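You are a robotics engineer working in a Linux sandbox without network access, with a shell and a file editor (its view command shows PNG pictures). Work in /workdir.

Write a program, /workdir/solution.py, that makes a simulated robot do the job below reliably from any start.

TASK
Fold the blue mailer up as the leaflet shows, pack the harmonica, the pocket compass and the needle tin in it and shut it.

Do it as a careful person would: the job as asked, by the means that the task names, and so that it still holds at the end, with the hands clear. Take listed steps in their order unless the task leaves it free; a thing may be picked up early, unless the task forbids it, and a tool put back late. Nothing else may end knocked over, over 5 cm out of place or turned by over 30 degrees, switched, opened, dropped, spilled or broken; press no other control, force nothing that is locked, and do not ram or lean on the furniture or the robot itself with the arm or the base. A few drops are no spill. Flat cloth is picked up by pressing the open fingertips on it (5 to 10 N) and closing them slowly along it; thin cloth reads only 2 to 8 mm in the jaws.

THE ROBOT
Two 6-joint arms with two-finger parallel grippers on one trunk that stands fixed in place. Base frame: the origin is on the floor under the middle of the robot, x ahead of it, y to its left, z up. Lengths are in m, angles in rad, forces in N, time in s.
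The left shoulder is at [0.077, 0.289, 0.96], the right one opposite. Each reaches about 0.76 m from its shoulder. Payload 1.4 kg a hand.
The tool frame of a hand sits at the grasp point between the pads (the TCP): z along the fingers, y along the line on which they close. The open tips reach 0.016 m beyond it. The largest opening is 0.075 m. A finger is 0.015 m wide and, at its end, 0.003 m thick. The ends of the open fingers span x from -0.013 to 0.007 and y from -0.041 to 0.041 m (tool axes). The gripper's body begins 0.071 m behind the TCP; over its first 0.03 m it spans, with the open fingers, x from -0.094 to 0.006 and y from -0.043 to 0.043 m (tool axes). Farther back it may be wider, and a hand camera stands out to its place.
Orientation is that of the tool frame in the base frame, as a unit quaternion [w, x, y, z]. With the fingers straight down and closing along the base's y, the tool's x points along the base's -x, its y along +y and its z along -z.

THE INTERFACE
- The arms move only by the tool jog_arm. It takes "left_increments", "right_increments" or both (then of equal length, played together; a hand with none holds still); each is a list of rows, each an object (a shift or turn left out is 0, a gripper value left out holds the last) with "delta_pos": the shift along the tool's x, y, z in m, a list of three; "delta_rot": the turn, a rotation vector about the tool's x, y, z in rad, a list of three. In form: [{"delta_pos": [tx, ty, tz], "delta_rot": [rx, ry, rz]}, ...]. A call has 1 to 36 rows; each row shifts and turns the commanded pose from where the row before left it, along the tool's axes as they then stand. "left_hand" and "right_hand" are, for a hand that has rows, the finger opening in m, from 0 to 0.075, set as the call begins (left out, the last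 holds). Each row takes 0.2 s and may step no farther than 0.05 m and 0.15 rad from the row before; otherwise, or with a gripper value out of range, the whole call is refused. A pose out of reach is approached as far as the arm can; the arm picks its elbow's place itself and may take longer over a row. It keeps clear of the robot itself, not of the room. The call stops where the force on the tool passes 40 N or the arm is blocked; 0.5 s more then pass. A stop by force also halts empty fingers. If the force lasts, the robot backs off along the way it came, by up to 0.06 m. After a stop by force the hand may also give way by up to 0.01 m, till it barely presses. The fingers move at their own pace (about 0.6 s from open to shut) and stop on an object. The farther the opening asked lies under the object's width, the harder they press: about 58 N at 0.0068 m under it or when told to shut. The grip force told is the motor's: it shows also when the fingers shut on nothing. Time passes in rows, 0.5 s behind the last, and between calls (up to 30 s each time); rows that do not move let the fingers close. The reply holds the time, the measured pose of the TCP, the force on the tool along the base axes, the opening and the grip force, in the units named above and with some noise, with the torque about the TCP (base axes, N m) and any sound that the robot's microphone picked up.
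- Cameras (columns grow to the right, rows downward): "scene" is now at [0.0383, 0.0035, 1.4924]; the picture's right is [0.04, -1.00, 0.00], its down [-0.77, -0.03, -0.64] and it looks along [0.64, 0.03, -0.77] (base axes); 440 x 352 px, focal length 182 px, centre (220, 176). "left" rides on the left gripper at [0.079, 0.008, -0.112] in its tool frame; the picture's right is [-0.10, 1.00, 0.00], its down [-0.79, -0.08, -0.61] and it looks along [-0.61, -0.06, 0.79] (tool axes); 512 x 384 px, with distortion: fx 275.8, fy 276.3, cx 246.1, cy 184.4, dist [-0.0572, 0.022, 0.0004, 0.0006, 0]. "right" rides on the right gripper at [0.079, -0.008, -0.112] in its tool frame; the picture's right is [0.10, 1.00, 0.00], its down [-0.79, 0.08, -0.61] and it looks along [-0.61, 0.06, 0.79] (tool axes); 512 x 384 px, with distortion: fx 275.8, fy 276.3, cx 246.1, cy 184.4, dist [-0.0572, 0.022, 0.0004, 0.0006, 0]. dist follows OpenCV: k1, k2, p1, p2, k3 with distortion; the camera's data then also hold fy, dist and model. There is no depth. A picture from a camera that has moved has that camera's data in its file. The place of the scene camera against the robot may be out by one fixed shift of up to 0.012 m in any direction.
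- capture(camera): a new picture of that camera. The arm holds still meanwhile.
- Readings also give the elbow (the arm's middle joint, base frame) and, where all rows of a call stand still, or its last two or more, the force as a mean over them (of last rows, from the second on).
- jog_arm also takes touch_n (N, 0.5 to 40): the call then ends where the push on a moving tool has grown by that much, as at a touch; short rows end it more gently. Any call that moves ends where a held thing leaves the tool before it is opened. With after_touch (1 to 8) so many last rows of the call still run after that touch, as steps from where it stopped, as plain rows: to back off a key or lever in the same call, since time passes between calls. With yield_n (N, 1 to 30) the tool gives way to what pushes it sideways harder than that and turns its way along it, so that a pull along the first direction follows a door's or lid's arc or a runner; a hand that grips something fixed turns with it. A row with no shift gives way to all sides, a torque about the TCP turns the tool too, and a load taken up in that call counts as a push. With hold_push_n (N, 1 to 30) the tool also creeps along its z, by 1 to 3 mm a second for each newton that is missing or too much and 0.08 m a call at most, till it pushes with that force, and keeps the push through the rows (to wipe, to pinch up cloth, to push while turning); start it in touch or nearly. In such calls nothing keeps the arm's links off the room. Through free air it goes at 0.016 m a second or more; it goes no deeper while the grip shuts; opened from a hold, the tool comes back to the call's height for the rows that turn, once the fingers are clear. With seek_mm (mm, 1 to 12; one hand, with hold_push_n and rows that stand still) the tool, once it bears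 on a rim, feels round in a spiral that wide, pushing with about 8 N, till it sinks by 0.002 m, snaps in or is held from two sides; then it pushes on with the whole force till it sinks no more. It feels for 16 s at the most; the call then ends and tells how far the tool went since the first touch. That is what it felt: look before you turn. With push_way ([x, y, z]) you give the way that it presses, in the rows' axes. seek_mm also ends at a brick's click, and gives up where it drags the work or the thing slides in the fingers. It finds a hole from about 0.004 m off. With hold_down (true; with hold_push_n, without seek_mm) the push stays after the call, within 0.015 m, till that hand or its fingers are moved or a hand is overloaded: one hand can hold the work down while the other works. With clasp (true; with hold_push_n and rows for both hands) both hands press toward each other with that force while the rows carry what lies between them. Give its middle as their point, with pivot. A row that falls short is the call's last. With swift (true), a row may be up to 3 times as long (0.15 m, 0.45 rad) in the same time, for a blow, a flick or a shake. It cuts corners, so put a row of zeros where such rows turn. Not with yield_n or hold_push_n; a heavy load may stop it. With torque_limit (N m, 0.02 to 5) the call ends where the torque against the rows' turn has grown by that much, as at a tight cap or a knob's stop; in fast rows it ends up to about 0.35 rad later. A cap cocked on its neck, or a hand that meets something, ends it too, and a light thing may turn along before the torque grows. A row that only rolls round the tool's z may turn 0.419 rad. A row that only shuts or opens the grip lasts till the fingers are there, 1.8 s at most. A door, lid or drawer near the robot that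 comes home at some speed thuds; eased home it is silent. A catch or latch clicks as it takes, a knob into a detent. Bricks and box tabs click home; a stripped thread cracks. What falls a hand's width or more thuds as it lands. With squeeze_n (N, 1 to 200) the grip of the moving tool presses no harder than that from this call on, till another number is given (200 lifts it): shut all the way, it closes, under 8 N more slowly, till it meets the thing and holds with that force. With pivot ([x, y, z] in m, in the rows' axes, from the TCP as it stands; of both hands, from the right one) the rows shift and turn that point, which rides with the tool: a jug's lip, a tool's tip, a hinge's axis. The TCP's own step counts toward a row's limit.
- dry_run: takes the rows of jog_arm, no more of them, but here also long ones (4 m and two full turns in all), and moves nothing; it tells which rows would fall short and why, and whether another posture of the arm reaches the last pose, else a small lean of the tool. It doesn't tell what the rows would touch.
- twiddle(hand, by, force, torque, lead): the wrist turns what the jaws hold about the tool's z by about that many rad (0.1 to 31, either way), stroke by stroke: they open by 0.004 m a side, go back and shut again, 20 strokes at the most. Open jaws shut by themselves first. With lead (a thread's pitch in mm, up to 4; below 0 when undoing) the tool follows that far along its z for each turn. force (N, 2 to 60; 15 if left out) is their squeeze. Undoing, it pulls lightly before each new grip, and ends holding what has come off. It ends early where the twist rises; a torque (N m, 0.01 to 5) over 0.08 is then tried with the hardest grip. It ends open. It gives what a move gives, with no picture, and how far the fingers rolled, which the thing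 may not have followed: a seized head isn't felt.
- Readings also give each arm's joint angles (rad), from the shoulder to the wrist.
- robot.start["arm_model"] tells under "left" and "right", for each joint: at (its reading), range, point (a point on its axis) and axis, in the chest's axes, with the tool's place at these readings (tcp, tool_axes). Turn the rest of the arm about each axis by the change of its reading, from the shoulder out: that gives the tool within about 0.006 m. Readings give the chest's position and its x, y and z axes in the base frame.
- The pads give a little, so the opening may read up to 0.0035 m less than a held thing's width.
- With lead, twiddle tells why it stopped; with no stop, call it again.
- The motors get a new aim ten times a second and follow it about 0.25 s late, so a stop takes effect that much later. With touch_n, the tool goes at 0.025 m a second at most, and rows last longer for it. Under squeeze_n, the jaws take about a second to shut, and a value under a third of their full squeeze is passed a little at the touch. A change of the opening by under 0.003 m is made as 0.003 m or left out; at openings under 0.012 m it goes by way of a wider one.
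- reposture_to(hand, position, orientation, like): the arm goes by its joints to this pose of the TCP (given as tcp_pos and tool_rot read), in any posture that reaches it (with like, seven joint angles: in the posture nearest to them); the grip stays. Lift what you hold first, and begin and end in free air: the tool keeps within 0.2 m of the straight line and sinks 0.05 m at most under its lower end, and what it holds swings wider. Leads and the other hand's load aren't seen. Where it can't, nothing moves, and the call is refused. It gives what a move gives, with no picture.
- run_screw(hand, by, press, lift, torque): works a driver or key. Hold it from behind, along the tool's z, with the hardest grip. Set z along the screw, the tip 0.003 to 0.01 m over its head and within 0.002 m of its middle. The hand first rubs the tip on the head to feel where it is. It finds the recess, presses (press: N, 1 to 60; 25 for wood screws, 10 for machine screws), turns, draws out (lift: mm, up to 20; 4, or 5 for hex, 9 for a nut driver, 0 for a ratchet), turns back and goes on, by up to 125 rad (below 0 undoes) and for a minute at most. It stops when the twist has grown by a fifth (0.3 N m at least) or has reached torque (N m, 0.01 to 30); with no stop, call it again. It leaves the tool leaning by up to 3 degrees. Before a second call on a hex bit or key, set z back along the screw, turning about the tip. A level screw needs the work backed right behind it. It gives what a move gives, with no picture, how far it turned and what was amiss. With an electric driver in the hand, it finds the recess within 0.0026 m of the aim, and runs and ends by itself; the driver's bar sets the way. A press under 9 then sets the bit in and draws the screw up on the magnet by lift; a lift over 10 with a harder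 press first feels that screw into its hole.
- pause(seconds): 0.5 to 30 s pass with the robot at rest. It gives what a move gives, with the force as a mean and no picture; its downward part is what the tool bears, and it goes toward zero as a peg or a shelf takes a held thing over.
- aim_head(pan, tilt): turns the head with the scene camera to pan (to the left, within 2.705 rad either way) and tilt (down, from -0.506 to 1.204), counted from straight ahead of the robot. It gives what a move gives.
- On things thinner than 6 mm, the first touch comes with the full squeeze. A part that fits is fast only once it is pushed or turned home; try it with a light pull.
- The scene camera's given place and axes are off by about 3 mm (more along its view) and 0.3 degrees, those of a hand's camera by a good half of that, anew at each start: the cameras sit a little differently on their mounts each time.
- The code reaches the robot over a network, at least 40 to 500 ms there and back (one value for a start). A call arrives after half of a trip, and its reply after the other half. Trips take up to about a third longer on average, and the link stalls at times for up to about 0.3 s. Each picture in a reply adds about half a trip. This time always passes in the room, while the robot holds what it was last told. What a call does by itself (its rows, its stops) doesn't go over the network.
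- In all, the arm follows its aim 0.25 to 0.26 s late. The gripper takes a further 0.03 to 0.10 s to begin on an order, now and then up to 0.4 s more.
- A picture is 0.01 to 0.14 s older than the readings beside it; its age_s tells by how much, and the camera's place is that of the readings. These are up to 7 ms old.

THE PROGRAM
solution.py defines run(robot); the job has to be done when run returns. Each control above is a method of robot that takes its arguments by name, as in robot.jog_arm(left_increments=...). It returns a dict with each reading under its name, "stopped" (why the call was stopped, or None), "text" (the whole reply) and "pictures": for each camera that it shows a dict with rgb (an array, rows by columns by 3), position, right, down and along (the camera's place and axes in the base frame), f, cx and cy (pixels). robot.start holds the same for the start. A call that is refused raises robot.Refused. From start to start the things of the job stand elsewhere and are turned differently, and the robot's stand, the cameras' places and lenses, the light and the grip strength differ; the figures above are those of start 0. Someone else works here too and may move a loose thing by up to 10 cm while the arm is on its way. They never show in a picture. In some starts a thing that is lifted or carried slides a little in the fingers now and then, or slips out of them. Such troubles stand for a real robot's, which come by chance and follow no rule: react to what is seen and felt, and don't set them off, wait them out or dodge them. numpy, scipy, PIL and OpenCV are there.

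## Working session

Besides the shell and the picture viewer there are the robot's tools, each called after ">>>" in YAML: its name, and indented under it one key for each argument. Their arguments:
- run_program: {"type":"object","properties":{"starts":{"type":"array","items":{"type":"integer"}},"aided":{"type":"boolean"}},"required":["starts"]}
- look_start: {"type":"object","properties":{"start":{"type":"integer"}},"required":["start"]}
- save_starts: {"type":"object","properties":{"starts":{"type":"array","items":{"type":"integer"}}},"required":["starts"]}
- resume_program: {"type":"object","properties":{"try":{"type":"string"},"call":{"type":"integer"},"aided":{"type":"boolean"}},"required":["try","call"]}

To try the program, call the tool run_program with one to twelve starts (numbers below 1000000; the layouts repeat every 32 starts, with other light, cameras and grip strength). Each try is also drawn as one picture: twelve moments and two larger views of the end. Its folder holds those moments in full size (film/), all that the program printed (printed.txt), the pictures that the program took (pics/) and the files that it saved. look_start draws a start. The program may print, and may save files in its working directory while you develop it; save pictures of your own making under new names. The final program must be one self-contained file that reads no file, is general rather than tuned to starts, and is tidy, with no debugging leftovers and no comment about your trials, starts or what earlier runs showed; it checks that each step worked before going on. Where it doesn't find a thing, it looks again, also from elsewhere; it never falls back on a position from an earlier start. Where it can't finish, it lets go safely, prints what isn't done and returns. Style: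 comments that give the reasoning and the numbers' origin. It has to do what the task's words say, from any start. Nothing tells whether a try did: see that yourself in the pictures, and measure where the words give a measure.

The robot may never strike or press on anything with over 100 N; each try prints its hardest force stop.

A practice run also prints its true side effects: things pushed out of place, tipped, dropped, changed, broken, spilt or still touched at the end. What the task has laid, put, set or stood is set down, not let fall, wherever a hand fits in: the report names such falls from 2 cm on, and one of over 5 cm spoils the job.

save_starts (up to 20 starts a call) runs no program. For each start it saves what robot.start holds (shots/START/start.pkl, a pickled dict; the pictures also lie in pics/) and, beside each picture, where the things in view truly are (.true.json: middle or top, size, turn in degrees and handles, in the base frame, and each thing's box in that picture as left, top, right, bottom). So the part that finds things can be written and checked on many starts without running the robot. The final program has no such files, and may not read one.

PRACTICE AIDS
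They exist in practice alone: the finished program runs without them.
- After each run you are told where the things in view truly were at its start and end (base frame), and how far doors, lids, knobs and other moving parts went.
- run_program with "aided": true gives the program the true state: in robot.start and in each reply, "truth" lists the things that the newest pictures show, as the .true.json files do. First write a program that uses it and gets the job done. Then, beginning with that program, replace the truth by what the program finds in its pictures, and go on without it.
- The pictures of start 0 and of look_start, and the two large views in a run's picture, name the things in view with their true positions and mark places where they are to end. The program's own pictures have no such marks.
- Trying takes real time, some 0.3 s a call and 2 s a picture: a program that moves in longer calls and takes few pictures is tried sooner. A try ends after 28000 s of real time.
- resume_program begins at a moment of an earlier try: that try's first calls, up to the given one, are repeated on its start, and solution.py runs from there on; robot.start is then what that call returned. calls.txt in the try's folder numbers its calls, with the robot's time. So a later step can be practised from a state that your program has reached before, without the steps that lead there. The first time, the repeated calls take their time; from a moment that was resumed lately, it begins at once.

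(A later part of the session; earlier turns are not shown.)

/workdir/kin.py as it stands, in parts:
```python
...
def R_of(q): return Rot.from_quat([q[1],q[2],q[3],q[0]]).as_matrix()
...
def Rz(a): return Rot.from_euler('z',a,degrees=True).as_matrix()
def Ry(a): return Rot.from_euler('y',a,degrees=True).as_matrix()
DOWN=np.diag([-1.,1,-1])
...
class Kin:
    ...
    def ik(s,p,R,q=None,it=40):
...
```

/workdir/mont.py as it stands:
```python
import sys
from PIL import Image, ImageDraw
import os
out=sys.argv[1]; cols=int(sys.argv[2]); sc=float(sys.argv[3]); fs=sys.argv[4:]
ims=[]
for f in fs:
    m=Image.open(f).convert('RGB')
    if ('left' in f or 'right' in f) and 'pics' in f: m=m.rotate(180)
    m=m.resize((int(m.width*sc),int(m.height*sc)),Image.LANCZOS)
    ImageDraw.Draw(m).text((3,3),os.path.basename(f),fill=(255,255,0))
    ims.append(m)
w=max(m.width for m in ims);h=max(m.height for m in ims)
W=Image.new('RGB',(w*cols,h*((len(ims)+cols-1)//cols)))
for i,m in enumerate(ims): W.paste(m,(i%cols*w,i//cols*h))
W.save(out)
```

View /workdir/v/a.png

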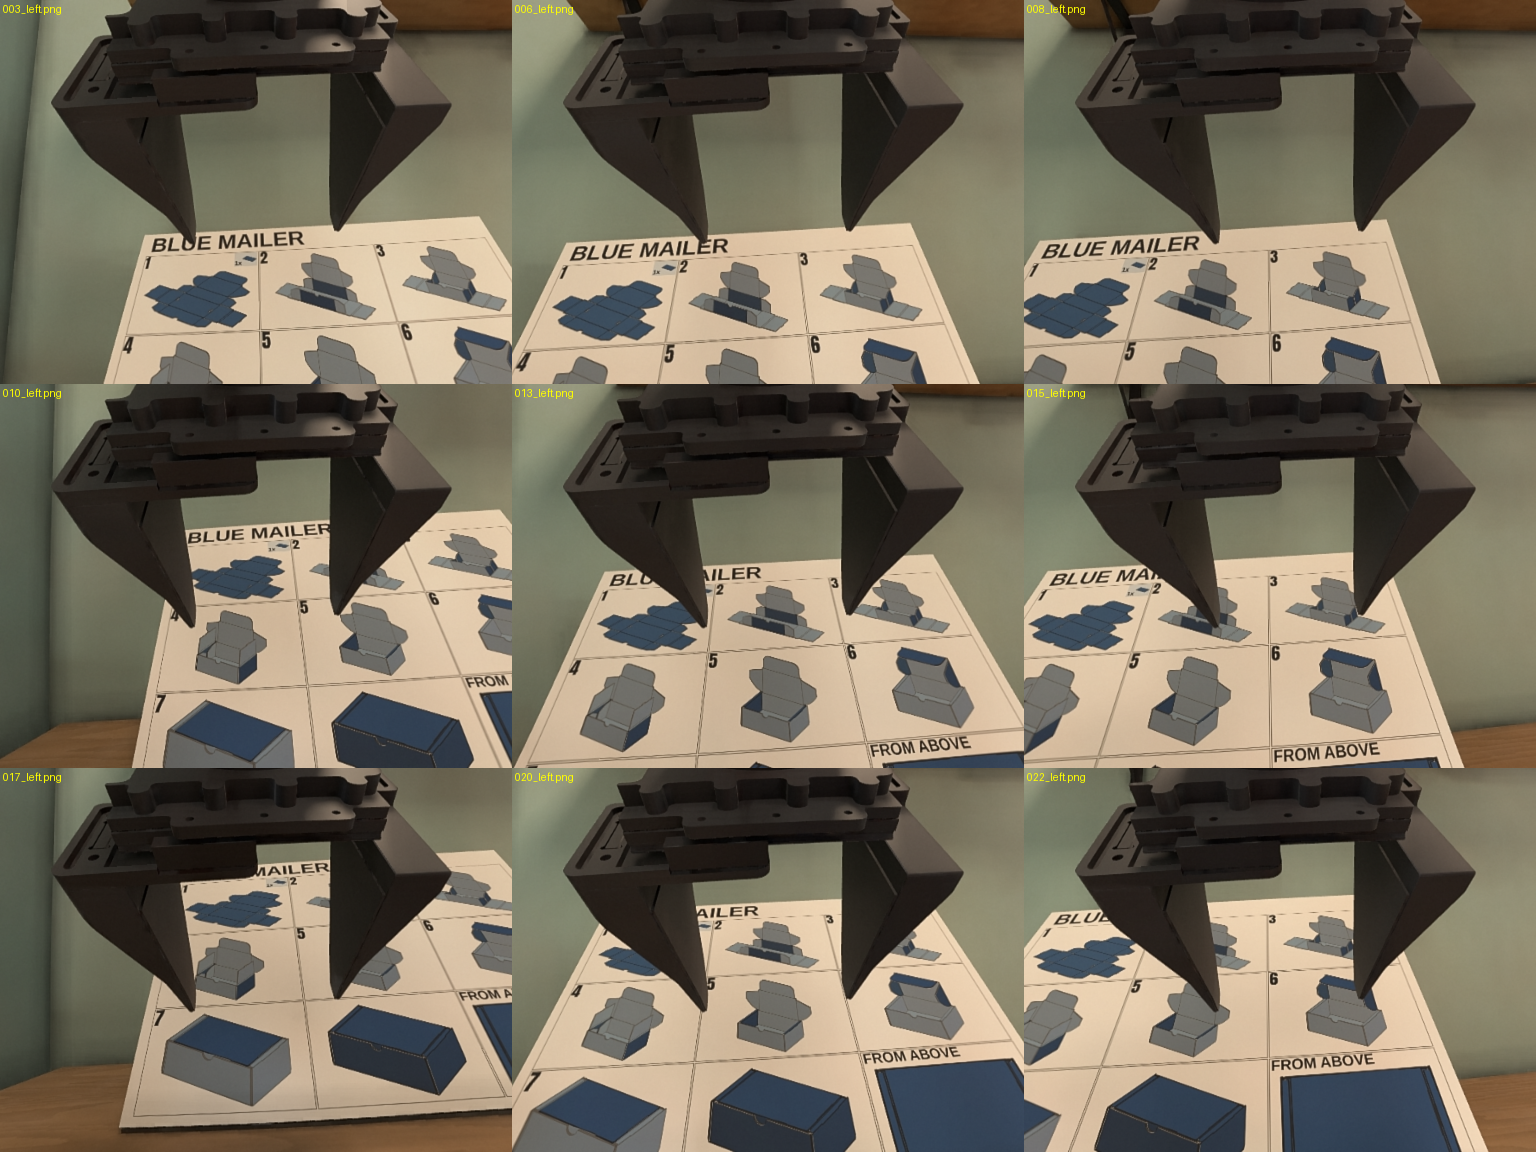

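View /workdir/v/b.png

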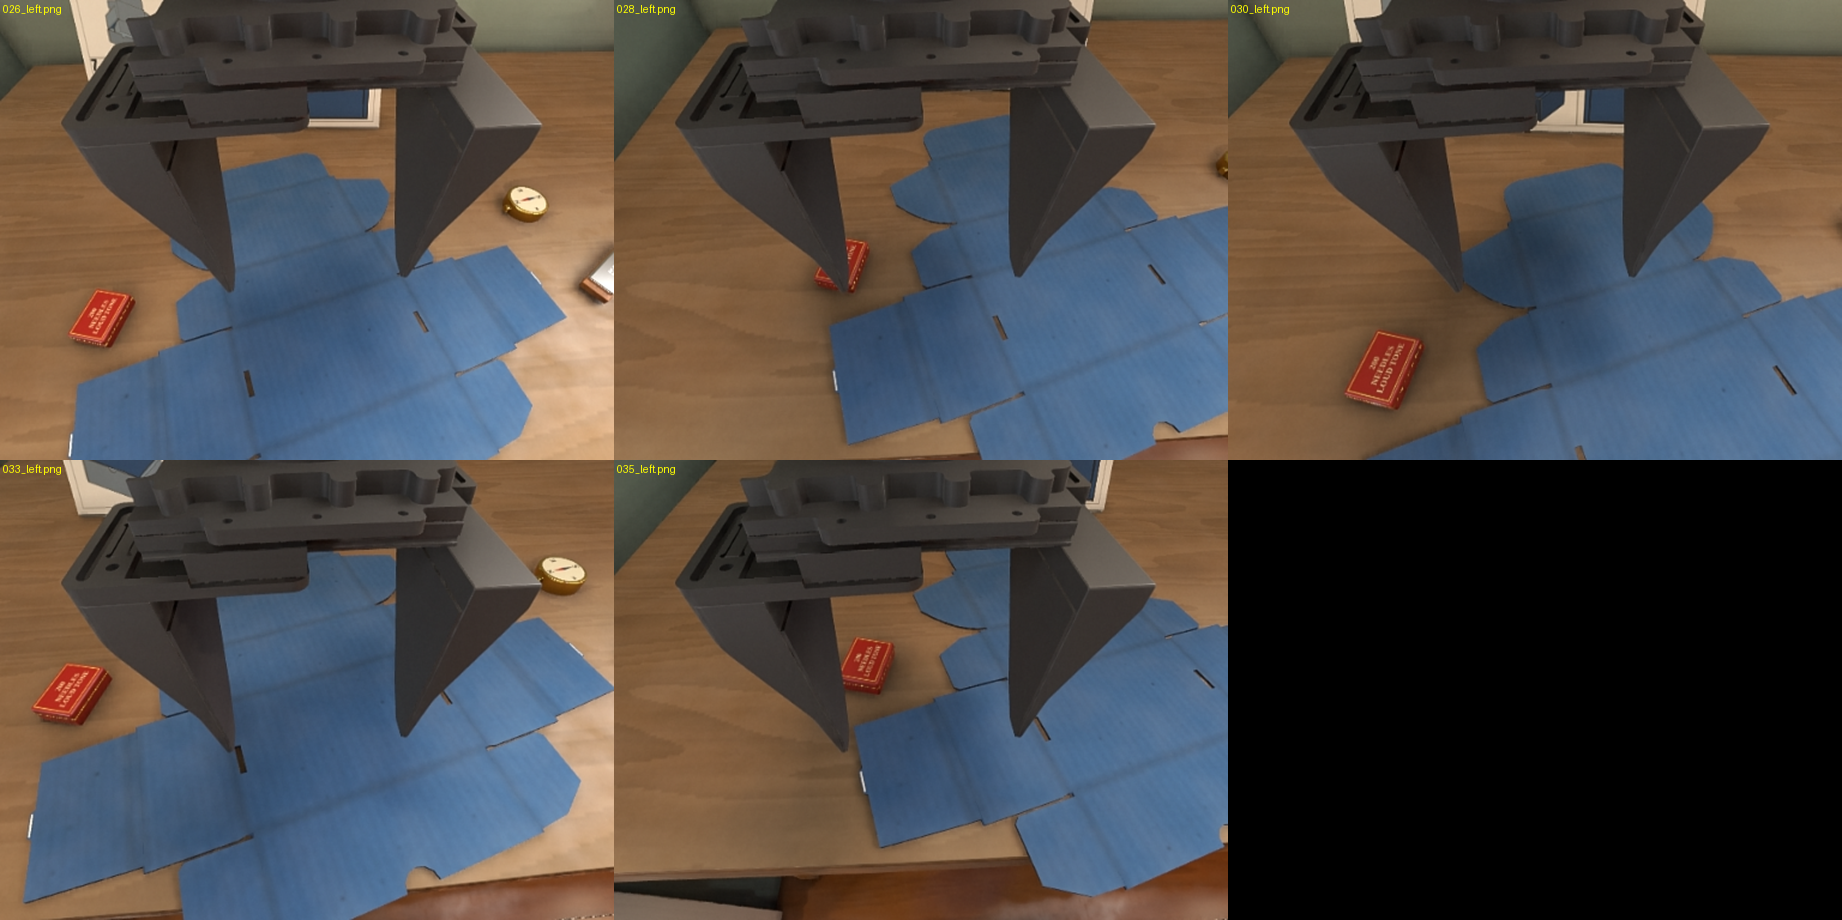

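```bash
cd /workdir; python3 - <<'E'
from PIL import Image
def c(f,box,s=5):
    m=Image.open(f'runs/005_start0/pics/{f}_left.png').rotate(180).crop(box); return m.resize((m.width*s,m.height*s),Image.BICUBIC)
ims=[c('006',(170,245,290,345)),c('006',(300,240,420,340)),c('013',(55,272,175,372)),c('015',(110,265,230,365)),c('015',(265,255,385,355)),c('017',(150,235,300,345),4)]
W=Image.new('RGB',(1800,1000))
for i,m in enumerate(ims): W.paste(m,(i%3*600,i//3*500))
W.save('v/a.png')
E
```

```text
(no output)
```

View /workdir/v/a.png

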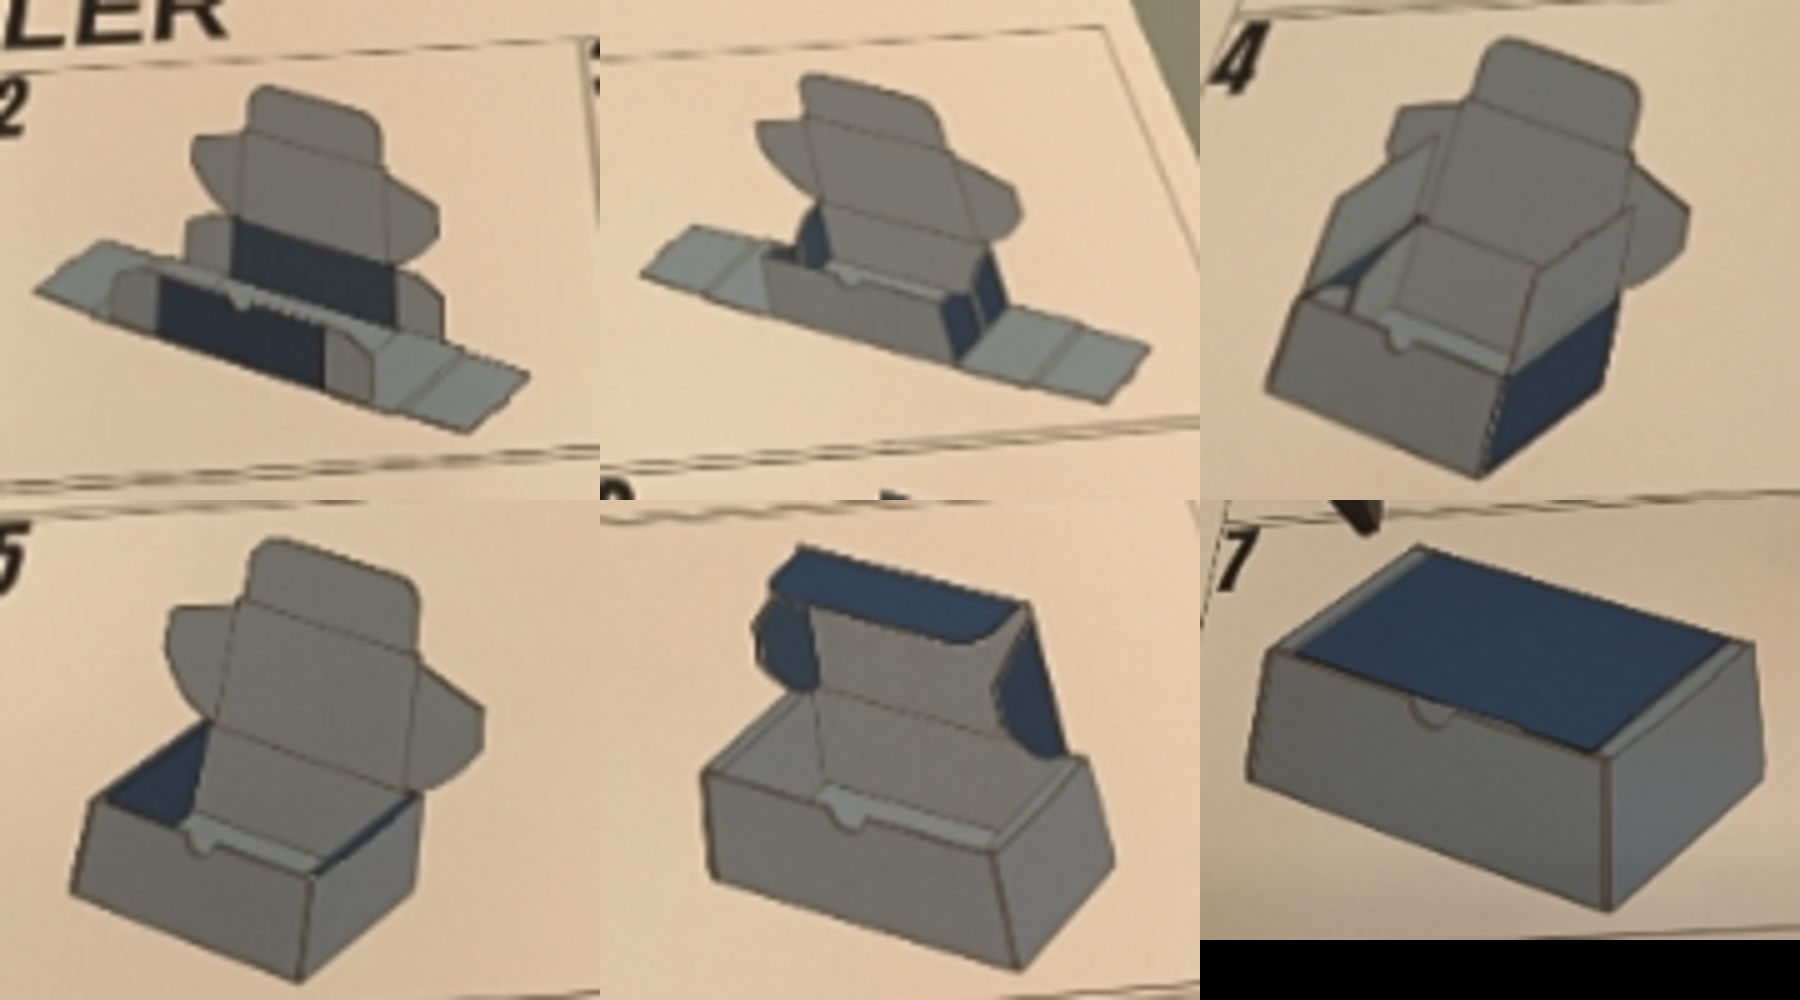

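```bash
cd /workdir; cat > geo.py <<'E'
import json,numpy as np,collections
np.set_printoptions(precision=4,suppress=True,linewidth=200)
acc=collections.defaultdict(lambda:collections.defaultdict(list))
for n in range(32):
    th={}
    for c in ['scene','left','right']:
        for t in json.load(open(f'shots/{n}/pics/000_{c}.true.json'))['things']: th[t['name']]=t
    m=th['blue mailer'];c=np.array(m['centre'][:2])
    a=np.radians(m['yaw']+90)
    # back direction
    ref=[t for k,t in th.items() if k in('blue mailer front wall','blue mailer back wall')][0]
    d=np.array(ref['centre'][:2])-c
    if 'front' in ref['name']: d=-d
    if d@[np.cos(a),np.sin(a)]<0: a+=np.pi
    print(n,c,round((np.degrees(a)+180)%360-180), [k[12:] for k in th if k.startswith('blue mailer ') and 'moves' in th[k]].__len__())
    R=np.array([[np.cos(a),np.sin(a)],[-np.sin(a),np.cos(a)]])
    for k,t in th.items():
        if k.startswith('blue mailer '):
            for f in('centre','pivot','top'):
                if f in t: acc[k][f].append(R@(np.array(t[f][:2])-c))
            if 'handles' in t: acc[k]['h'].append(R@(np.array(t['handles'][0][:2])-c))
for k,v in acc.items(): print(k,len(v['centre']),{f:np.mean(x,0) for f,x in v.items() if x})
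E
python3 geo.py
```

```text
0 [0.397 0.024] 15 10
1 [0.46  0.112] 55 11
2 [0.453 0.195] -71 6
3 [0.475 0.105] -4 11
4 [ 0.323 -0.031] -15 11
5 [ 0.454 -0.012] 53 11
6 [ 0.488 -0.032] -66 11
7 [ 0.348 -0.014] -14 11
8 [0.359 0.073] -26 11
9 [0.376 0.114] 34 11
10 [0.415 0.092] 20 11
11 [0.398 0.012] 30 11
12 [ 0.476 -0.004] -48 11
13 [0.469 0.072] 72 11
14 [0.486 0.125] -28 11
15 [ 0.447 -0.031] -156 11
16 [0.473 0.192] 152 11
17 [0.385 0.02 ] 16 11
18 [0.459 0.013] -21 11
19 [0.413 0.085] -34 11
20 [0.447 0.061] 8 11
21 [ 0.371 -0.004] -28 11
22 [0.545 0.051] 130 6
23 [ 0.472 -0.164] 28 11
24 [0.516 0.025] 95 11
25 [ 0.454 -0.143] -13 11
26 [ 0.319 -0.001] -17 10
27 [ 0.366 -0.03 ] -8 11
28 [0.519 0.011] 173 11
29 [0.443 0.099] -40 11
30 [ 0.475 -0.051] -11 11
31 [0.4   0.094] 48 11
blue mailer inside 0 {'top': array([0.0041, 0.    ])}
blue mailer left front ear 29 {'centre': array([-0.0815,  0.1076]), 'pivot': array([-0.0838,  0.0848]), 'h': array([-0.0778,  0.1245])}
blue mailer left outer wall 28 {'centre': array([-0.0001,  0.1201]), 'pivot': array([0.    , 0.0883])}
blue mailer left wall top 27 {'centre': array([-0.    ,  0.1548]), 'pivot': array([-0.    ,  0.1513])}
blue mailer front wall 29 {'centre': array([-0.0828,  0.    ]), 'pivot': array([-0.0515, -0.    ])}
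blue mailer left inner wall 24 {'centre': array([0.0002, 0.1889]), 'pivot': array([0.0001, 0.1581]), 'h': array([0.0001, 0.2121])}
blue mailer left back ear 22 {'centre': array([0.0816, 0.1075]), 'pivot': array([0.0837, 0.0849]), 'h': array([0.0778, 0.1242])}
blue mailer back wall 25 {'centre': array([0.0831, 0.0001]), 'pivot': array([0.0515, 0.    ])}
blue mailer right front ear 28 {'centre': array([-0.0815, -0.1075]), 'pivot': array([-0.0837, -0.0849]), 'h': array([-0.0777, -0.1245])}
blue mailer right outer wall 26 {'centre': array([ 0.0001, -0.1201]), 'pivot': array([ 0.0001, -0.0883])}
blue mailer left lid wing 13 {'centre': array([0.1642, 0.1004]), 'pivot': array([0.1626, 0.0772]), 'h': array([0.1738, 0.1234])}
blue mailer right wall top 23 {'centre': array([ 0.0001, -0.1549]), 'pivot': array([ 0.0002, -0.1514])}
blue mailer right inner wall 20 {'centre': array([-0.0001, -0.1889]), 'pivot': array([-0.    , -0.1582]), 'h': array([-0.0001, -0.2121])}
blue mailer right back ear 17 {'centre': array([ 0.0816, -0.1076]), 'pivot': array([ 0.0838, -0.0852]), 'h': array([ 0.0776, -0.1246])}
blue mailer right lid wing 11 {'centre': array([ 0.1643, -0.0999]), 'pivot': array([ 0.1629, -0.0767]), 'h': array([ 0.1742, -0.1228])}
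blue mailer lid 11 {'centre': array([0.1643, 0.0006]), 'pivot': array([0.1144, 0.0002])}
blue mailer tuck flap 7 {'centre': array([0.2422, 0.0007]), 'pivot': array([0.2141, 0.0005]), 'h': array([0.2624, 0.0007])}
```

```bash
cd /workdir; cat > rect.py <<'E'
import json,numpy as np,cv2
from scipy.spatial.transform import Rotation as Rot
def load(f):
    d=json.load(open(f+'.json')); d['rgb']=cv2.imread(f+'.png')[:,:,::-1].copy(); return d
def camR(d): return Rot.from_matrix(np.array([d['right'],d['down'],d['along']]).T).as_matrix()
def proj(d,R,p,X):
    c=(X-p)@R; x=c[...,0]/c[...,2];y=c[...,1]/c[...,2]
    k1,k2,p1,p2,k3=d.get('dist',[0]*5); r2=x*x+y*y; g=1+k1*r2+k2*r2*r2
    xd=x*g+2*p1*x*y+p2*(r2+2*x*x); yd=y*g+p1*(r2+2*y*y)+2*p2*x*y
    return np.stack([d['f']*xd+d['cx'],d.get('fy',d['f'])*yd+d['cy']],-1)
if __name__=='__main__':
    a=np.radians(15);c=np.array([0.397,0.024])
    U,V=np.meshgrid(np.arange(0.3,-0.15,-0.0005),np.arange(0.25,-0.25,-0.0005),indexing='ij')
    X=np.stack([c[0]+np.cos(a)*U-np.sin(a)*V,c[1]+np.sin(a)*U+np.cos(a)*V,0*U+0.743],-1)
    out=[]
    for f in ['runs/005_start0/pics/026_left','runs/005_start0/pics/028_left','runs/005_start0/pics/030_left','shots/0/pics/000_left']:
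        d=load(f);m=proj(d,camR(d),np.array(d['position']),X).astype(np.float32)
        im=cv2.remap(d['rgb'],m[...,0],m[...,1],cv2.INTER_CUBIC)
        for u in[-0.0515,0.0515,0.1144,0.2141]: cv2.line(im,(0,int((0.3-u)/.0005)),(1000,int((0.3-u)/.0005)),(255,255,0),1)
        for v in[-0.088,0.088,0.1513,-0.1513]: cv2.line(im,(int((0.25-v)/.0005),0),(int((0.25-v)/.0005),900),(255,255,0),1)
        out.append(im)
    cv2.imwrite('v/a.png',np.vstack([np.hstack(out[:2]),np.hstack(out[2:])])[:,:,::-1])
E
python3 rect.py
```

```text
(no output)
```

View /workdir/v/a.png

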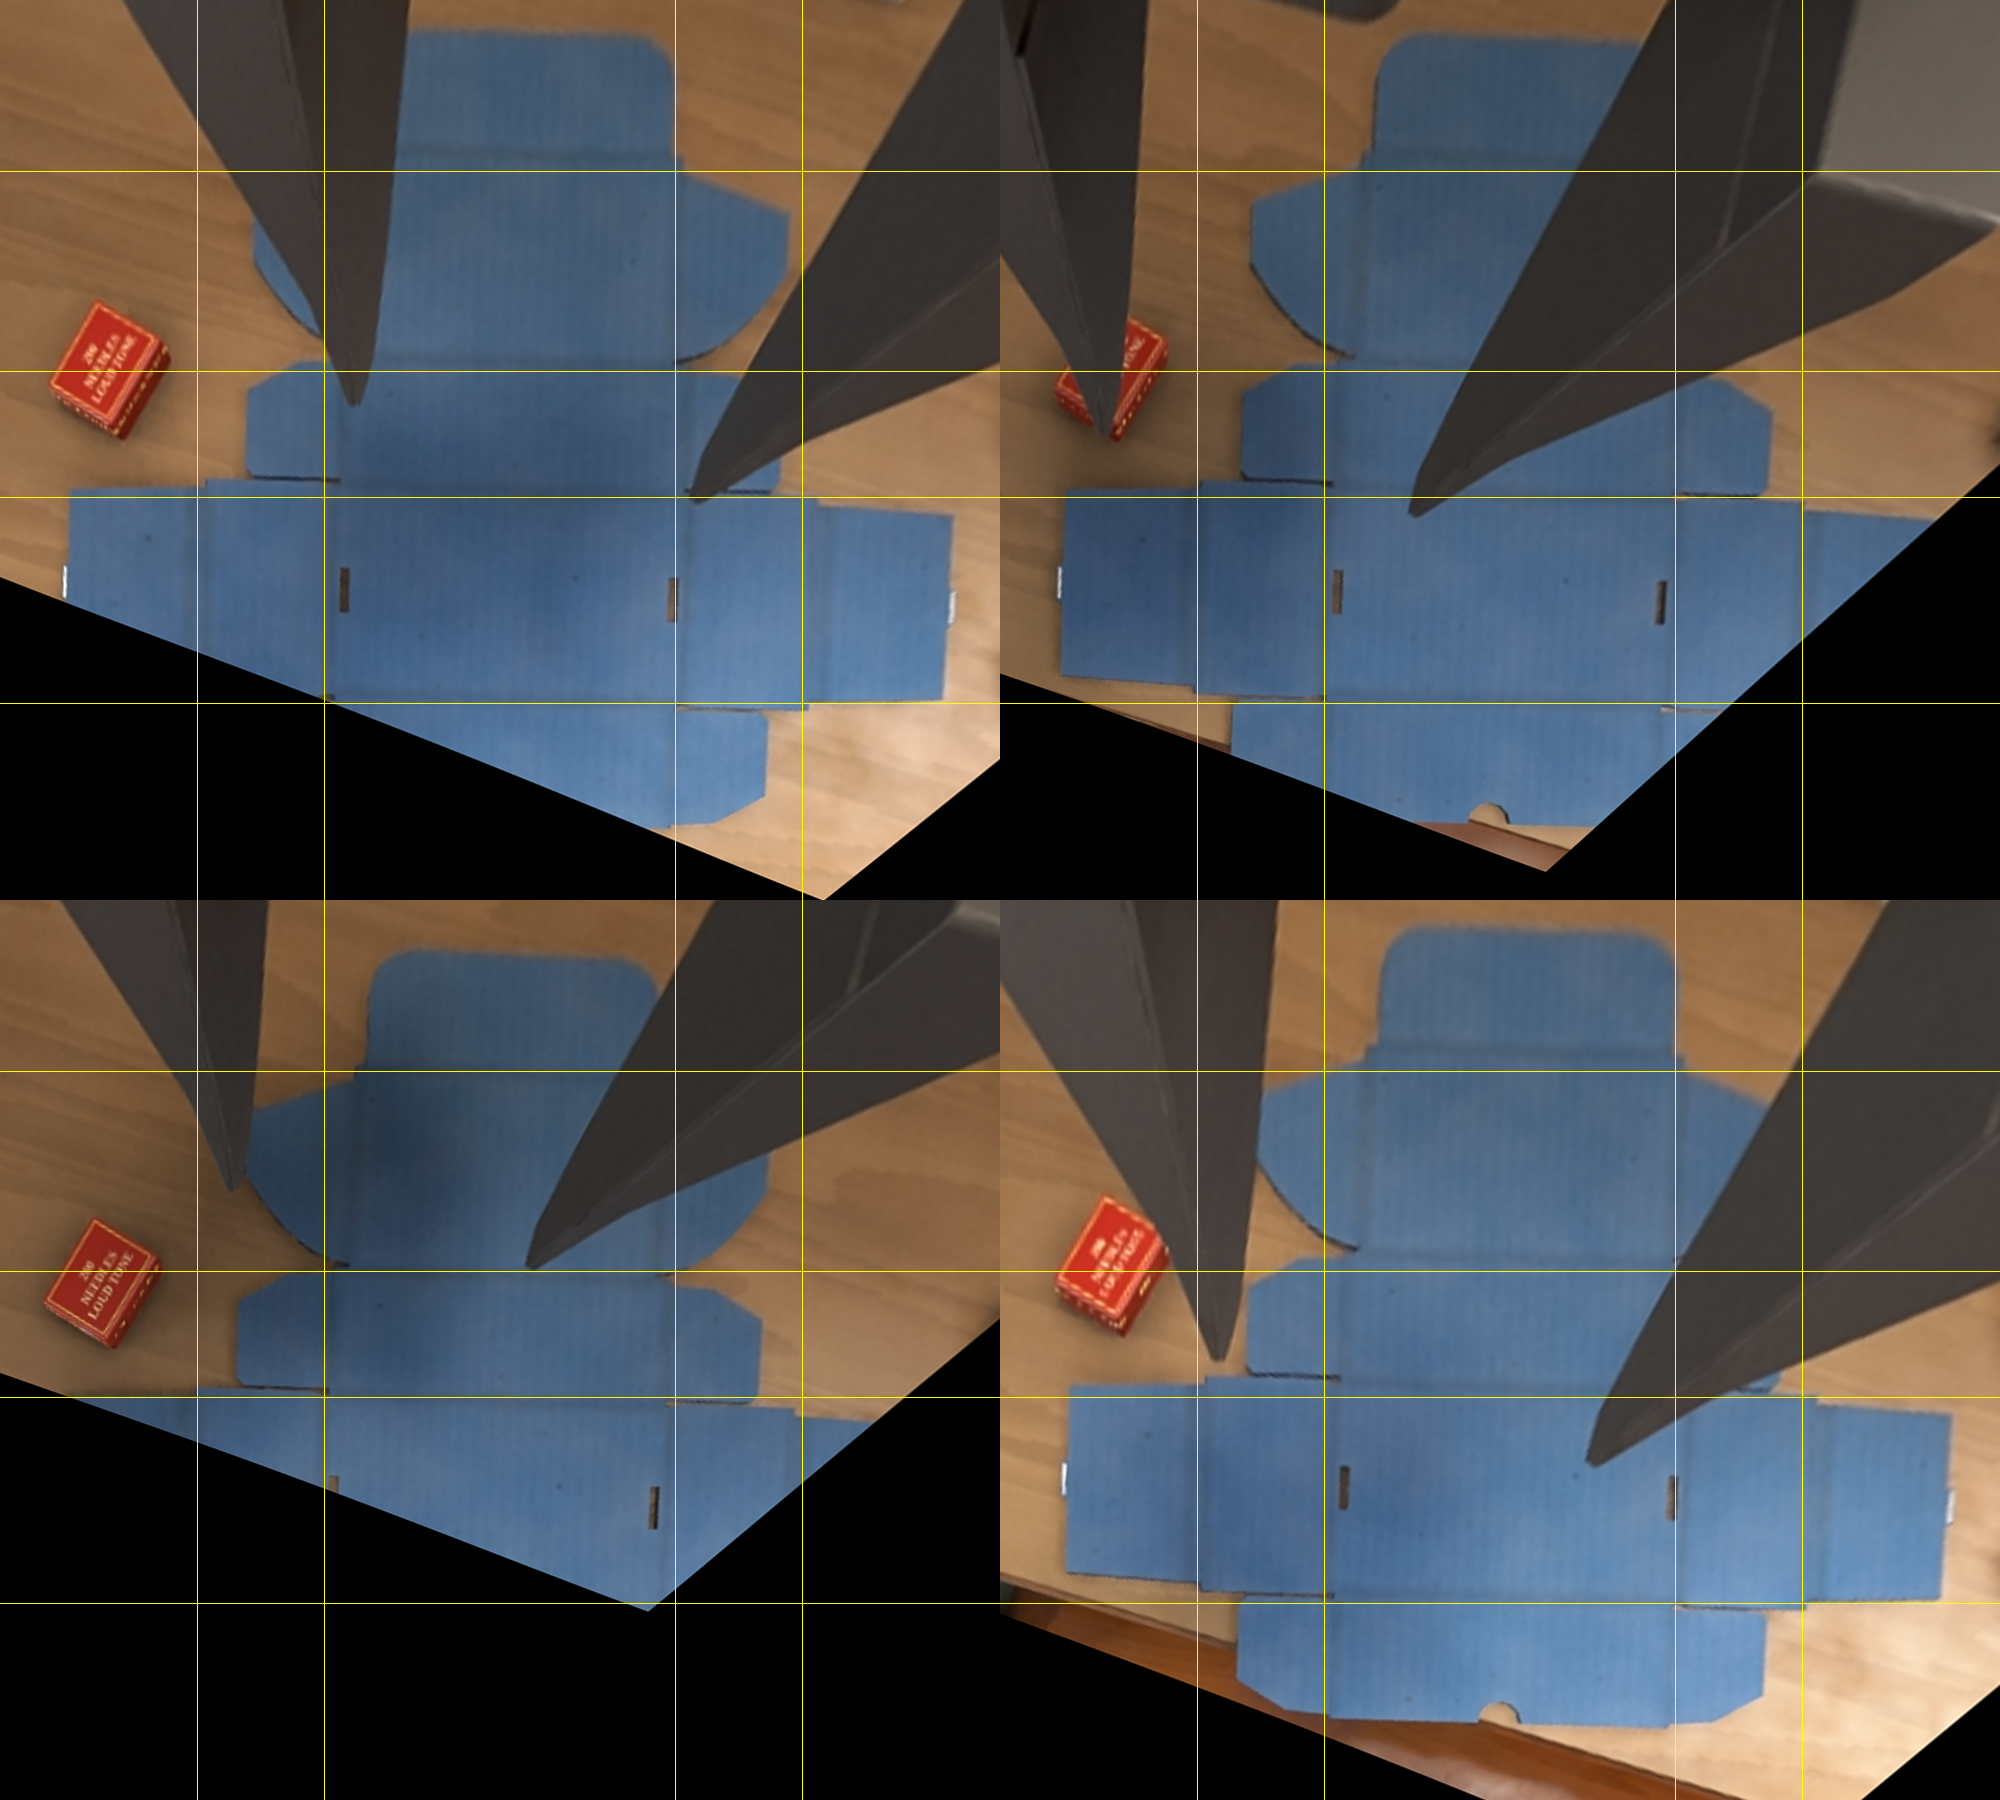

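```bash
cd /workdir; df -h . | tail -1; mkdir -p dev; cat > dev/log.py <<'E'

import pickle as _pickle
class Logged:
    """dev only: records calls"""
    def __init__(s, robot):
        s.r = robot; s.start = robot.start; s.Refused = robot.Refused; s.notes = []
        s.log = [('start', {}, s.strip(robot.start))]
    def strip(s, r):
        if not isinstance(r, dict): return r
        r = dict(r)
        if r.get('pictures'): r['pictures'] = {c: {k: v for k, v in p.items() if k != 'rgb'} for c, p in r['pictures'].items()}
        return r
    def __getattr__(s, n):
        f = getattr(s.r, n)
        def g(**k):
            r = f(**k); s.log.append((n, k, s.strip(r))); s.last = r
            return r
        return g
    def note(s, k, **v):
        s.log.append(('note', k, v))
    def save(s):
        _pickle.dump(s.log, open('log.pkl', 'wb'))
def run(robot):
    robot = Logged(robot)
    try: main(robot)
    finally: robot.save()
E
cat > dev/e1.py <<'E'
def main(robot):
    s=robot.start
    np.set_printoptions(precision=4,suppress=True,linewidth=200)
    K={h:Kin(s,h) for h in('left','right')}
    cmd={h:(np.array(s[h+'_tcp_pos']),R_of(s[h+'_tool_rot'])) for h in('left','right')}
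    def go(h,p,R,step=0.03,**k):
        p=np.array(p,float);p0,R0=cmd[h]
        rv=Rot.from_matrix(R0.T@R).as_rotvec()
        n=int(max(1,np.ceil(np.linalg.norm(p-p0)/step),np.ceil(np.linalg.norm(rv)/(4*step))))
        rows=[];Rc=R0
        for i in range(n):
            rows.append({'delta_pos':list(Rc.T@(p-p0)/n),'delta_rot':list(rv/n)})
            Rc=Rc@Rot.from_rotvec(rv/n).as_matrix()
        r=robot.jog_arm(**{h+'_increments':rows},**k)
        cmd[h]=(p,R)
        q=np.array(r[h+'_joint angles'])[[0,1,3,4,5,6]]
        qc,e=K[h].ik(p,R,q)
        robot.note('cmd',h=h,p=p,R=R,qc=qc)
        print(h,p,'err',np.array(r[h+'_tcp_pos'])-p,'dq',np.round(np.degrees(q-qc),2),r['stopped'],r[h+'_ft_force'])
        return r
    rng=np.random.default_rng(1)
    for h,sg in(('left',1),('right',-1)):
        for i in range(16):
            while 1:
                yaw=rng.uniform(-100,100); tilt=rng.uniform(0,40); az=rng.uniform(0,360)
                R=Rz(az)@Ry(tilt)@Rz(-az)@Rz(yaw)@DOWN
                p=np.array([rng.uniform(0.3,0.55),rng.uniform(-0.12,0.12),rng.uniform(0.83,0.93)])
                cam=p+R@[0.079,0,-0.112]; d=R@[-0.3,0,0.95]; hit=cam+d*(0.74-cam[2])/d[2]
                q,e=K[h].ik(p,R)
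                if e<2e-4 and np.linalg.norm(hit[:2]-[0.41,0.02])<0.08 and (q-K[h].rng[:,0]).min()>0.15 and (K[h].rng[:,1]-q).min()>0.15 and q[2]>0.5: break
            go(h,p,R); robot.capture(camera=h)
        if h=='left':
            p,R=cmd[h]
            for d in[0,0,.003,.003,.003,.003,.003,-.003,-.003,-.003,-.003,-.003,-.003,-.003]:
                p=p+[0,0,d]; go(h,p,R)
        go(h,[0.3,0.4*sg,0.95],DOWN)
E
(sed '/^if __name__/,$d' kin.py; cat dev/e1.py dev/log.py) > solution.py
```

```text
/dev/vda        252G  1.5G   80G   2% /
```

>>> run_program:
  starts: [0]
  aided: true

```text
start 0: the program ran to its end; ended at 116 s after 80 calls; force stops 0; side effects: none; picture: runs/006_start0/film.png
truly, at the start (base frame, m): blue mailer middle [0.397, 0.024, 0.741], turned -75.0 degrees; harmonica middle [0.457, -0.278, 0.748], turned -58.0 degrees; blue mailer inside top [0.401, 0.025, 0.743], turned -75.0 degrees; pocket compass middle [0.553, -0.219, 0.748], turned 12.0 degrees; needle tin middle [0.441, 0.24, 0.748], turned -14.0 degrees; blue mailer left front ear middle [0.29, 0.106, 0.741], turned to -0.0 degrees (shut 90.0, open 0.0); blue mailer left outer wall middle [0.365, 0.14, 0.741], turned to -0.0 degrees (shut 90.0, open 0.0); blue mailer left wall top middle [0.356, 0.173, 0.741], turned to -0.0 degrees (shut 90.0, open 0.0); blue mailer front wall middle [0.317, 0.002, 0.741], turned to 0.0 degrees (shut 90.0, open 0.0); blue mailer left inner wall middle [0.347, 0.206, 0.741], turned to -0.0 degrees (shut 90.0, open 0.0); blue mailer left back ear middle [0.447, 0.149, 0.741], turned to 0.0 degrees (shut 90.0, open 0.0); blue mailer back wall middle [0.477, 0.046, 0.741], turned to -0.0 degrees (shut 90.0,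 open 0.0); blue mailer right front ear middle [0.346, -0.101, 0.741], turned to -0.0 degrees (shut 90.0, open 0.0); blue mailer right outer wall middle [0.428, -0.092, 0.741], turned to -0.0 degrees (shut 90.0, open 0.0); copper shield can middle [0.405, -0.57, 0.773], turned -90.0 degrees; blue mailer left lid wing middle [0.529, 0.164, 0.741], turned to 0.0 degrees (shut 90.0, open 0.0)
truly, at the end (base frame, m): blue mailer middle [0.397, 0.024, 0.741], turned -75.0 degrees; harmonica middle [0.457, -0.278, 0.748], turned -58.0 degrees; blue mailer inside top [0.401, 0.025, 0.743], turned -75.0 degrees; pocket compass middle [0.553, -0.219, 0.748], turned 12.0 degrees; needle tin middle [0.441, 0.24, 0.748], turned -14.0 degrees; copper shield can middle [0.405, -0.57, 0.773], turned -90.0 degrees; blue mailer left inner wall middle [0.347, 0.206, 0.741], turned to -0.0 degrees (shut 90.0, open 0.0); blue mailer left wall top middle [0.356, 0.173, 0.741], turned to -0.0 degrees (shut 90.0, open 0.0); copper shield can middle [0.405, -0.66, 0.773], turned -90.0 degrees; blue mailer left outer wall middle [0.365, 0.14, 0.741], turned to -0.0 degrees (shut 90.0, open 0.0); blue mailer right inner wall middle [0.447, -0.158, 0.741], turned to -0.0 degrees (shut 90.0, open 0.0); blue mailer left back ear middle [0.447, 0.149, 0.741], turned to 0.0 degrees (shut 90.0, open 0.0); blue mailer left front ear middle [0.29, 0.106, 0.741], turned to -0.0 degrees (shut 90.0, open 0.0); blue mailer right front ear middle [0.346, -0.101, 0.741], turned to -0.0 degrees (shut 90.0, open 0.0); silvered amplifier tube middle [0.593, -0.549, 0.79], turned -90.0 degrees; blue mailer right wall top middle [0.438, -0.126, 0.741], turned to -0.0 degrees (shut 90.0, open 0.0)
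truly, parts that move: blue mailer left front ear turns from 90 (shut) to 0 (open) degrees: -0 at the start, -0 to -0 on the way, -0 at the end; blue mailer left outer wall turns from 90 (shut) to 0 (open) degrees: -0 at the start, -0 to -0 on the way, -0 at the end; blue mailer left wall top turns from 90 (shut) to 0 (open) degrees: -0 at the start, -0 to -0 on the way, -0 at the end; blue mailer front wall turns from 90 (shut) to 0 (open) degrees: 0 at the start, 0 to 0 on the way, 0 at the end; blue mailer left inner wall turns from 90 (shut) to 0 (open) degrees: -0 at the start, -0 to -0 on the way, -0 at the end; blue mailer left back ear turns from 90 (shut) to 0 (open) degrees: 0 at the start, 0 to 0 on the way, 0 at the end; blue mailer back wall turns from 90 (shut) to 0 (open) degrees: -0 at the start, -0 to -0 on the way, -0 at the end; blue mailer right front ear turns from 90 (shut) to 0 (open) degrees: -0 at the start, -0 to -0 on the way, -0 at the end
34  0.21 -0.58 -0.5 ] None [0.9, -1.3, -0.4]
left [0.3326 0.0416 0.8925] err [-0.0015 -0.0016  0.0008] dq [ 0.1  -0.02 -0.21  0.2  -0.58 -0.5 ] None [0.9, -0.1, 1.0]
left [0.3326 0.0416 0.8895] err [-0.0014 -0.0015  0.002 ] dq [ 0.1  -0.16 -0.29  0.25 -0.58 -0.5 ] None [0.6, -0.9, 1.6]
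left [0.3  0.4  0.95] err [-0.0006  0.001  -0.0004] dq [-0.05 -0.8   0.97 -1.16  0.71  1.84] None [-1.4, -0.9, -1.6]
right [0.4166 0.0437 0.8535] err [0.0026 0.0064 0.0076] dq [-0.24 -1.12  0.03 -1.14 -1.41  0.6 ] None [-2.3, -1.8, 0.1]
right [ 0.3102 -0.0044  0.8486] err [-0.0043 -0.0071 -0.0085] dq [ 0.2   1.15 -1.04  2.99  1.04 -1.91] None [0.1, 1.5, -0.1]
right [ 0.3329 -0.0308  0.8731] err [0.0014 0.0006 0.0044] dq [ 0.13 -1.36  0.87 -0.93  0.61  0.8 ] None [-1.3, -1.4, -0.1]
right [0.3824 0.0051 0.9087] err [-0.0002  0.      0.0071] dq [-0.38 -1.53  0.97 -1.06 -0.69 -2.21] None [-1.4, -1.4, 0.2]
right [ 0.356  -0.0077  0.8302] err [-0.0008 -0.0056 -0.0077] dq [-0.39  1.48 -0.77  1.63  0.99  1.8 ] None [1.7, 1.1, -0.9]
right [0.3407 0.0563 0.8304] err [-0.0061 -0.0025  0.0031] dq [-0.21 -1.24  0.91  0.74 -1.47  1.32] None [-0.3, -1.6, 0.1]
right [0.3617 0.0363 0.8863] err [0.002  0.0052 0.0068] dq [ 0.33 -1.6   1.26 -2.14  0.69  1.49] None [-1.9, -2.8, 0.7]
right [ 0.3744 -0.0318  0.9024] err [-0.0023 -0.0029 -0.0062] dq [ 0.37  1.42 -1.04  1.38  1.   -2.07] None [2.3, 1.0, 0.7]
right [ 0.4051 -0.0502  0.8457] err [ 0.0001 -0.0016  0.0029] dq [ 0.15 -1.36  1.1  -0.73  1.74  1.96] None [-3.3, -0.4, 0.3]
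right [0.3827 0.0085 0.8761] err [-0.0005  0.0041 -0.0046] dq [-0.2   1.22 -0.52 -0.85 -1.82 -2.45] None [1.0, 0.9, -0.5]
right [ 0.3402 -0.0242  0.8753] err [-0.0023  0.0012  0.0029] dq [-0.22 -1.1   0.73 -0.55 -1.    1.5 ] None [-1.0, -2.4, -0.5]
right [ 0.3321 -0.0694  0.9191] err [-0.0003 -0.0046 -0.0045] dq [ 0.13  1.2  -1.34  2.27  1.41 -1.83] None [0.6, 2.2, 1.7]
right [0.4078 0.0034 0.9252] err [ 0.0016 -0.      0.0057] dq [-0.36 -1.62  1.46 -1.62 -0.67 -0.94] None [-2.9, -1.9, -1.1]
right [0.3775 0.0121 0.8556] err [-0.0011 -0.0035 -0.008 ] dq [-0.39  1.24 -0.4   0.47 -0.39 -1.28] None [1.3, 0.6, -0.6]
right [ 0.3985 -0.0811  0.9131] err [ 0.0033 -0.0012 -0.0076] dq [-0.    1.45 -0.83  0.39  1.56  2.06] None [1.8, 0.0, 0.3]
right [0.3943 0.0485 0.8355] err [-0.0047 -0.0031  0.0076] dq [-0.26 -1.43  0.72  0.85 -0.84  1.62] None [-1.7, -2.0, 0.0]
right [ 0.3  -0.4   0.95] err [ 0.0001 -0.0012 -0.0018] dq [-0.04 -0.38  0.7  -0.93  0.41  0.47] None [-0.5, 0.3, -1.0]
```

```bash
cd /workdir; ls runs/006_start0; head -32 runs/006_start0/printed.txt; python3 mont.py v/a.png 6 0.6 $(ls runs/006_start0/pics/*png | sed -n 4,35p)
```

```text
calls.txt
film
film.png
log.pkl
pics
printed.txt
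solution.py
left [0.3156 0.0339 0.9153] err [-0.0034  0.0033 -0.0058] dq [-0.38  1.17 -0.78  1.55 -0.84  2.01] None [1.5, -1.7, -0.4]
left [0.4052 0.0396 0.8756] err [0.0004 0.001  0.01  ] dq [ 0.35 -1.17 -0.71  0.88  1.1  -1.69] None [-0.8, 0.4, 0.1]
left [0.3969 0.07   0.8905] err [-0.0036  0.0031 -0.0085] dq [-0.45  1.25 -0.21  0.65 -0.83  2.  ] None [0.7, -1.9, 0.1]
left [ 0.4247 -0.0181  0.8876] err [ 0.0041 -0.0022  0.0054] dq [-0.44 -1.1   0.71 -1.36 -1.49 -2.25] None [-2.5, 2.4, -0.2]
left [ 0.4306 -0.005   0.8841] err [0.0026 0.0014 0.0039] dq [ 0.05 -1.    1.09 -1.12  1.53  2.1 ] None [-3.1, 2.5, -0.2]
left [ 0.4558 -0.0004  0.8337] err [-0.0036  0.0062 -0.0114] dq [-0.1   1.46 -0.24  0.98  0.84  0.81] None [2.4, -2.1, -0.6]
left [0.3716 0.1073 0.9262] err [ 0.0034 -0.0005 -0.0038] dq [ 0.31  0.89 -0.66 -0.52  1.04 -1.19] None [1.8, -0.9, -0.1]
left [ 0.3395 -0.0537  0.872 ] err [-0.0028 -0.0001  0.004 ] dq [-0.29 -1.2   0.97 -0.31 -1.32  1.62] None [-0.7, 3.1, -0.2]
left [0.4091 0.0235 0.8799] err [-0.0035  0.0009 -0.0085] dq [-0.25  1.45 -0.82  1.04 -0.64  2.47] None [1.6, -1.0, -0.1]
left [0.4517 0.0549 0.8431] err [-0.0049  0.0073 -0.0119] dq [ 0.11  1.41 -0.4   1.69  1.33 -1.63] None [2.3, -1.1, -1.1]
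left [ 0.4357 -0.0008  0.8506] err [ 0.0097 -0.0081  0.0068] dq [-0.26 -1.31  0.83 -3.52 -1.37 -1.81] None [-2.5, 1.8, 0.5]
left [0.3714 0.0262 0.9136] err [-0.002   0.0016 -0.0063] dq [ 0.36  1.26 -0.76  0.72  0.93 -1.81] None [2.0, -0.5, 0.9]
left [0.436  0.0248 0.894 ] err [-0.0005  0.0058 -0.0102] dq [-0.43  1.63 -0.53  0.8   0.9   2.08] None [2.4, -1.9, 0.4]
left [0.3179 0.0292 0.9052] err [ 0.0014 -0.002  -0.0083] dq [-0.26  1.21  0.1  -1.43 -0.88 -2.38] None [0.9, 0.5, -0.2]
left [0.4662 0.1023 0.8345] err [-0.0055  0.0044 -0.0014] dq [ 0.09 -1.21  1.48  0.24  1.8  -0.44] None [-2.4, 0.3, 0.1]
left [0.3326 0.0416 0.8955] err [-0.0012 -0.0053 -0.0053] dq [-0.08  0.1   0.97 -2.02 -1.79 -1.07] None [-1.4, 0.0, -0.7]
left [0.3326 0.0416 0.8955] err [-0.0028 -0.0001 -0.005 ] dq [-0.02  0.13  0.94 -0.91 -0.58 -0.67] None [0.2, 0.7, 0.0]
left [0.3326 0.0416 0.8955] err [-0.0028 -0.0001 -0.005 ] dq [-0.02  0.13  0.94 -0.91 -0.58 -0.67] None [-0.4, 0.3, -1.1]
left [0.3326 0.0416 0.8985] err [-0.0041  0.0008 -0.0073] dq [ 0.09  0.23  1.36 -0.92 -0.58 -0.62] None [-0.5, 0.8, -1.4]
left [0.3326 0.0416 0.9015] err [-0.0035 -0.0001 -0.0068] dq [ 0.1   0.37  1.02 -0.84 -0.58 -0.61] None [-1.0, 0.1, -1.1]
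left [0.3326 0.0416 0.9045] err [-0.0032  0.0001 -0.008 ] dq [ 0.09  0.45  1.18 -1.09 -0.58 -0.62] None [-0.4, 0.3, -0.1]
left [0.3326 0.0416 0.9075] err [-0.0024 -0.0004 -0.0074] dq [ 0.09  0.55  0.91 -0.92 -0.58 -0.62] None [-0.4, 0.0, 0.5]
left [0.3326 0.0416 0.9105] err [-0.0028  0.     -0.0083] dq [-0.02  0.64  1.   -0.98 -0.58 -0.62] None [-0.2, 1.5, -0.8]
left [0.3326 0.0416 0.9075] err [-0.0028  0.     -0.0052] dq [-0.02  0.57  0.44 -0.34 -0.58 -0.61] None [-0.6, 0.5, -0.9]
left [0.3326 0.0416 0.9045] err [-0.0025 -0.0003 -0.0024] dq [-0.02  0.45 -0.07  0.22 -0.58 -0.61] None [-0.4, 0.3, -0.3]
left [0.3326 0.0416 0.9015] err [-0.0009 -0.0017 -0.    ] dq [-0.02  0.34 -0.53  0.34 -0.58 -0.5 ] None [1.6, -0.4, 0.3]
left [0.3326 0.0416 0.8985] err [-0.0013 -0.0009  0.0002] dq [-0.02  0.23 -0.3   0.28 -0.58 -0.5 ] None [1.0, -0.2, 0.7]
left [0.3326 0.0416 0.8955] err [-0.0011 -0.0016  0.0007] dq [ 0.1   0.1  -0.34  0.21 -0.58 -0.5 ] None [0.9, -1.3, -0.4]
left [0.3326 0.0416 0.8925] err [-0.0015 -0.0016  0.0008] dq [ 0.1  -0.02 -0.21  0.2  -0.58 -0.5 ] None [0.9, -0.1, 1.0]
left [0.3326 0.0416 0.8895] err [-0.0014 -0.0015  0.002 ] dq [ 0.1  -0.16 -0.29  0.25 -0.58 -0.5 ] None [0.6, -0.9, 1.6]
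left [0.3  0.4  0.95] err [-0.0006  0.001  -0.0004] dq [-0.05 -0.8   0.97 -1.16  0.71  1.84] None [-1.4, -0.9, -1.6]
right [0.4166 0.0437 0.8535] err [0.0026 0.0064 0.0076] dq [-0.24 -1.12  0.03 -1.14 -1.41  0.6 ] None [-2.3, -1.8, 0.1]
```

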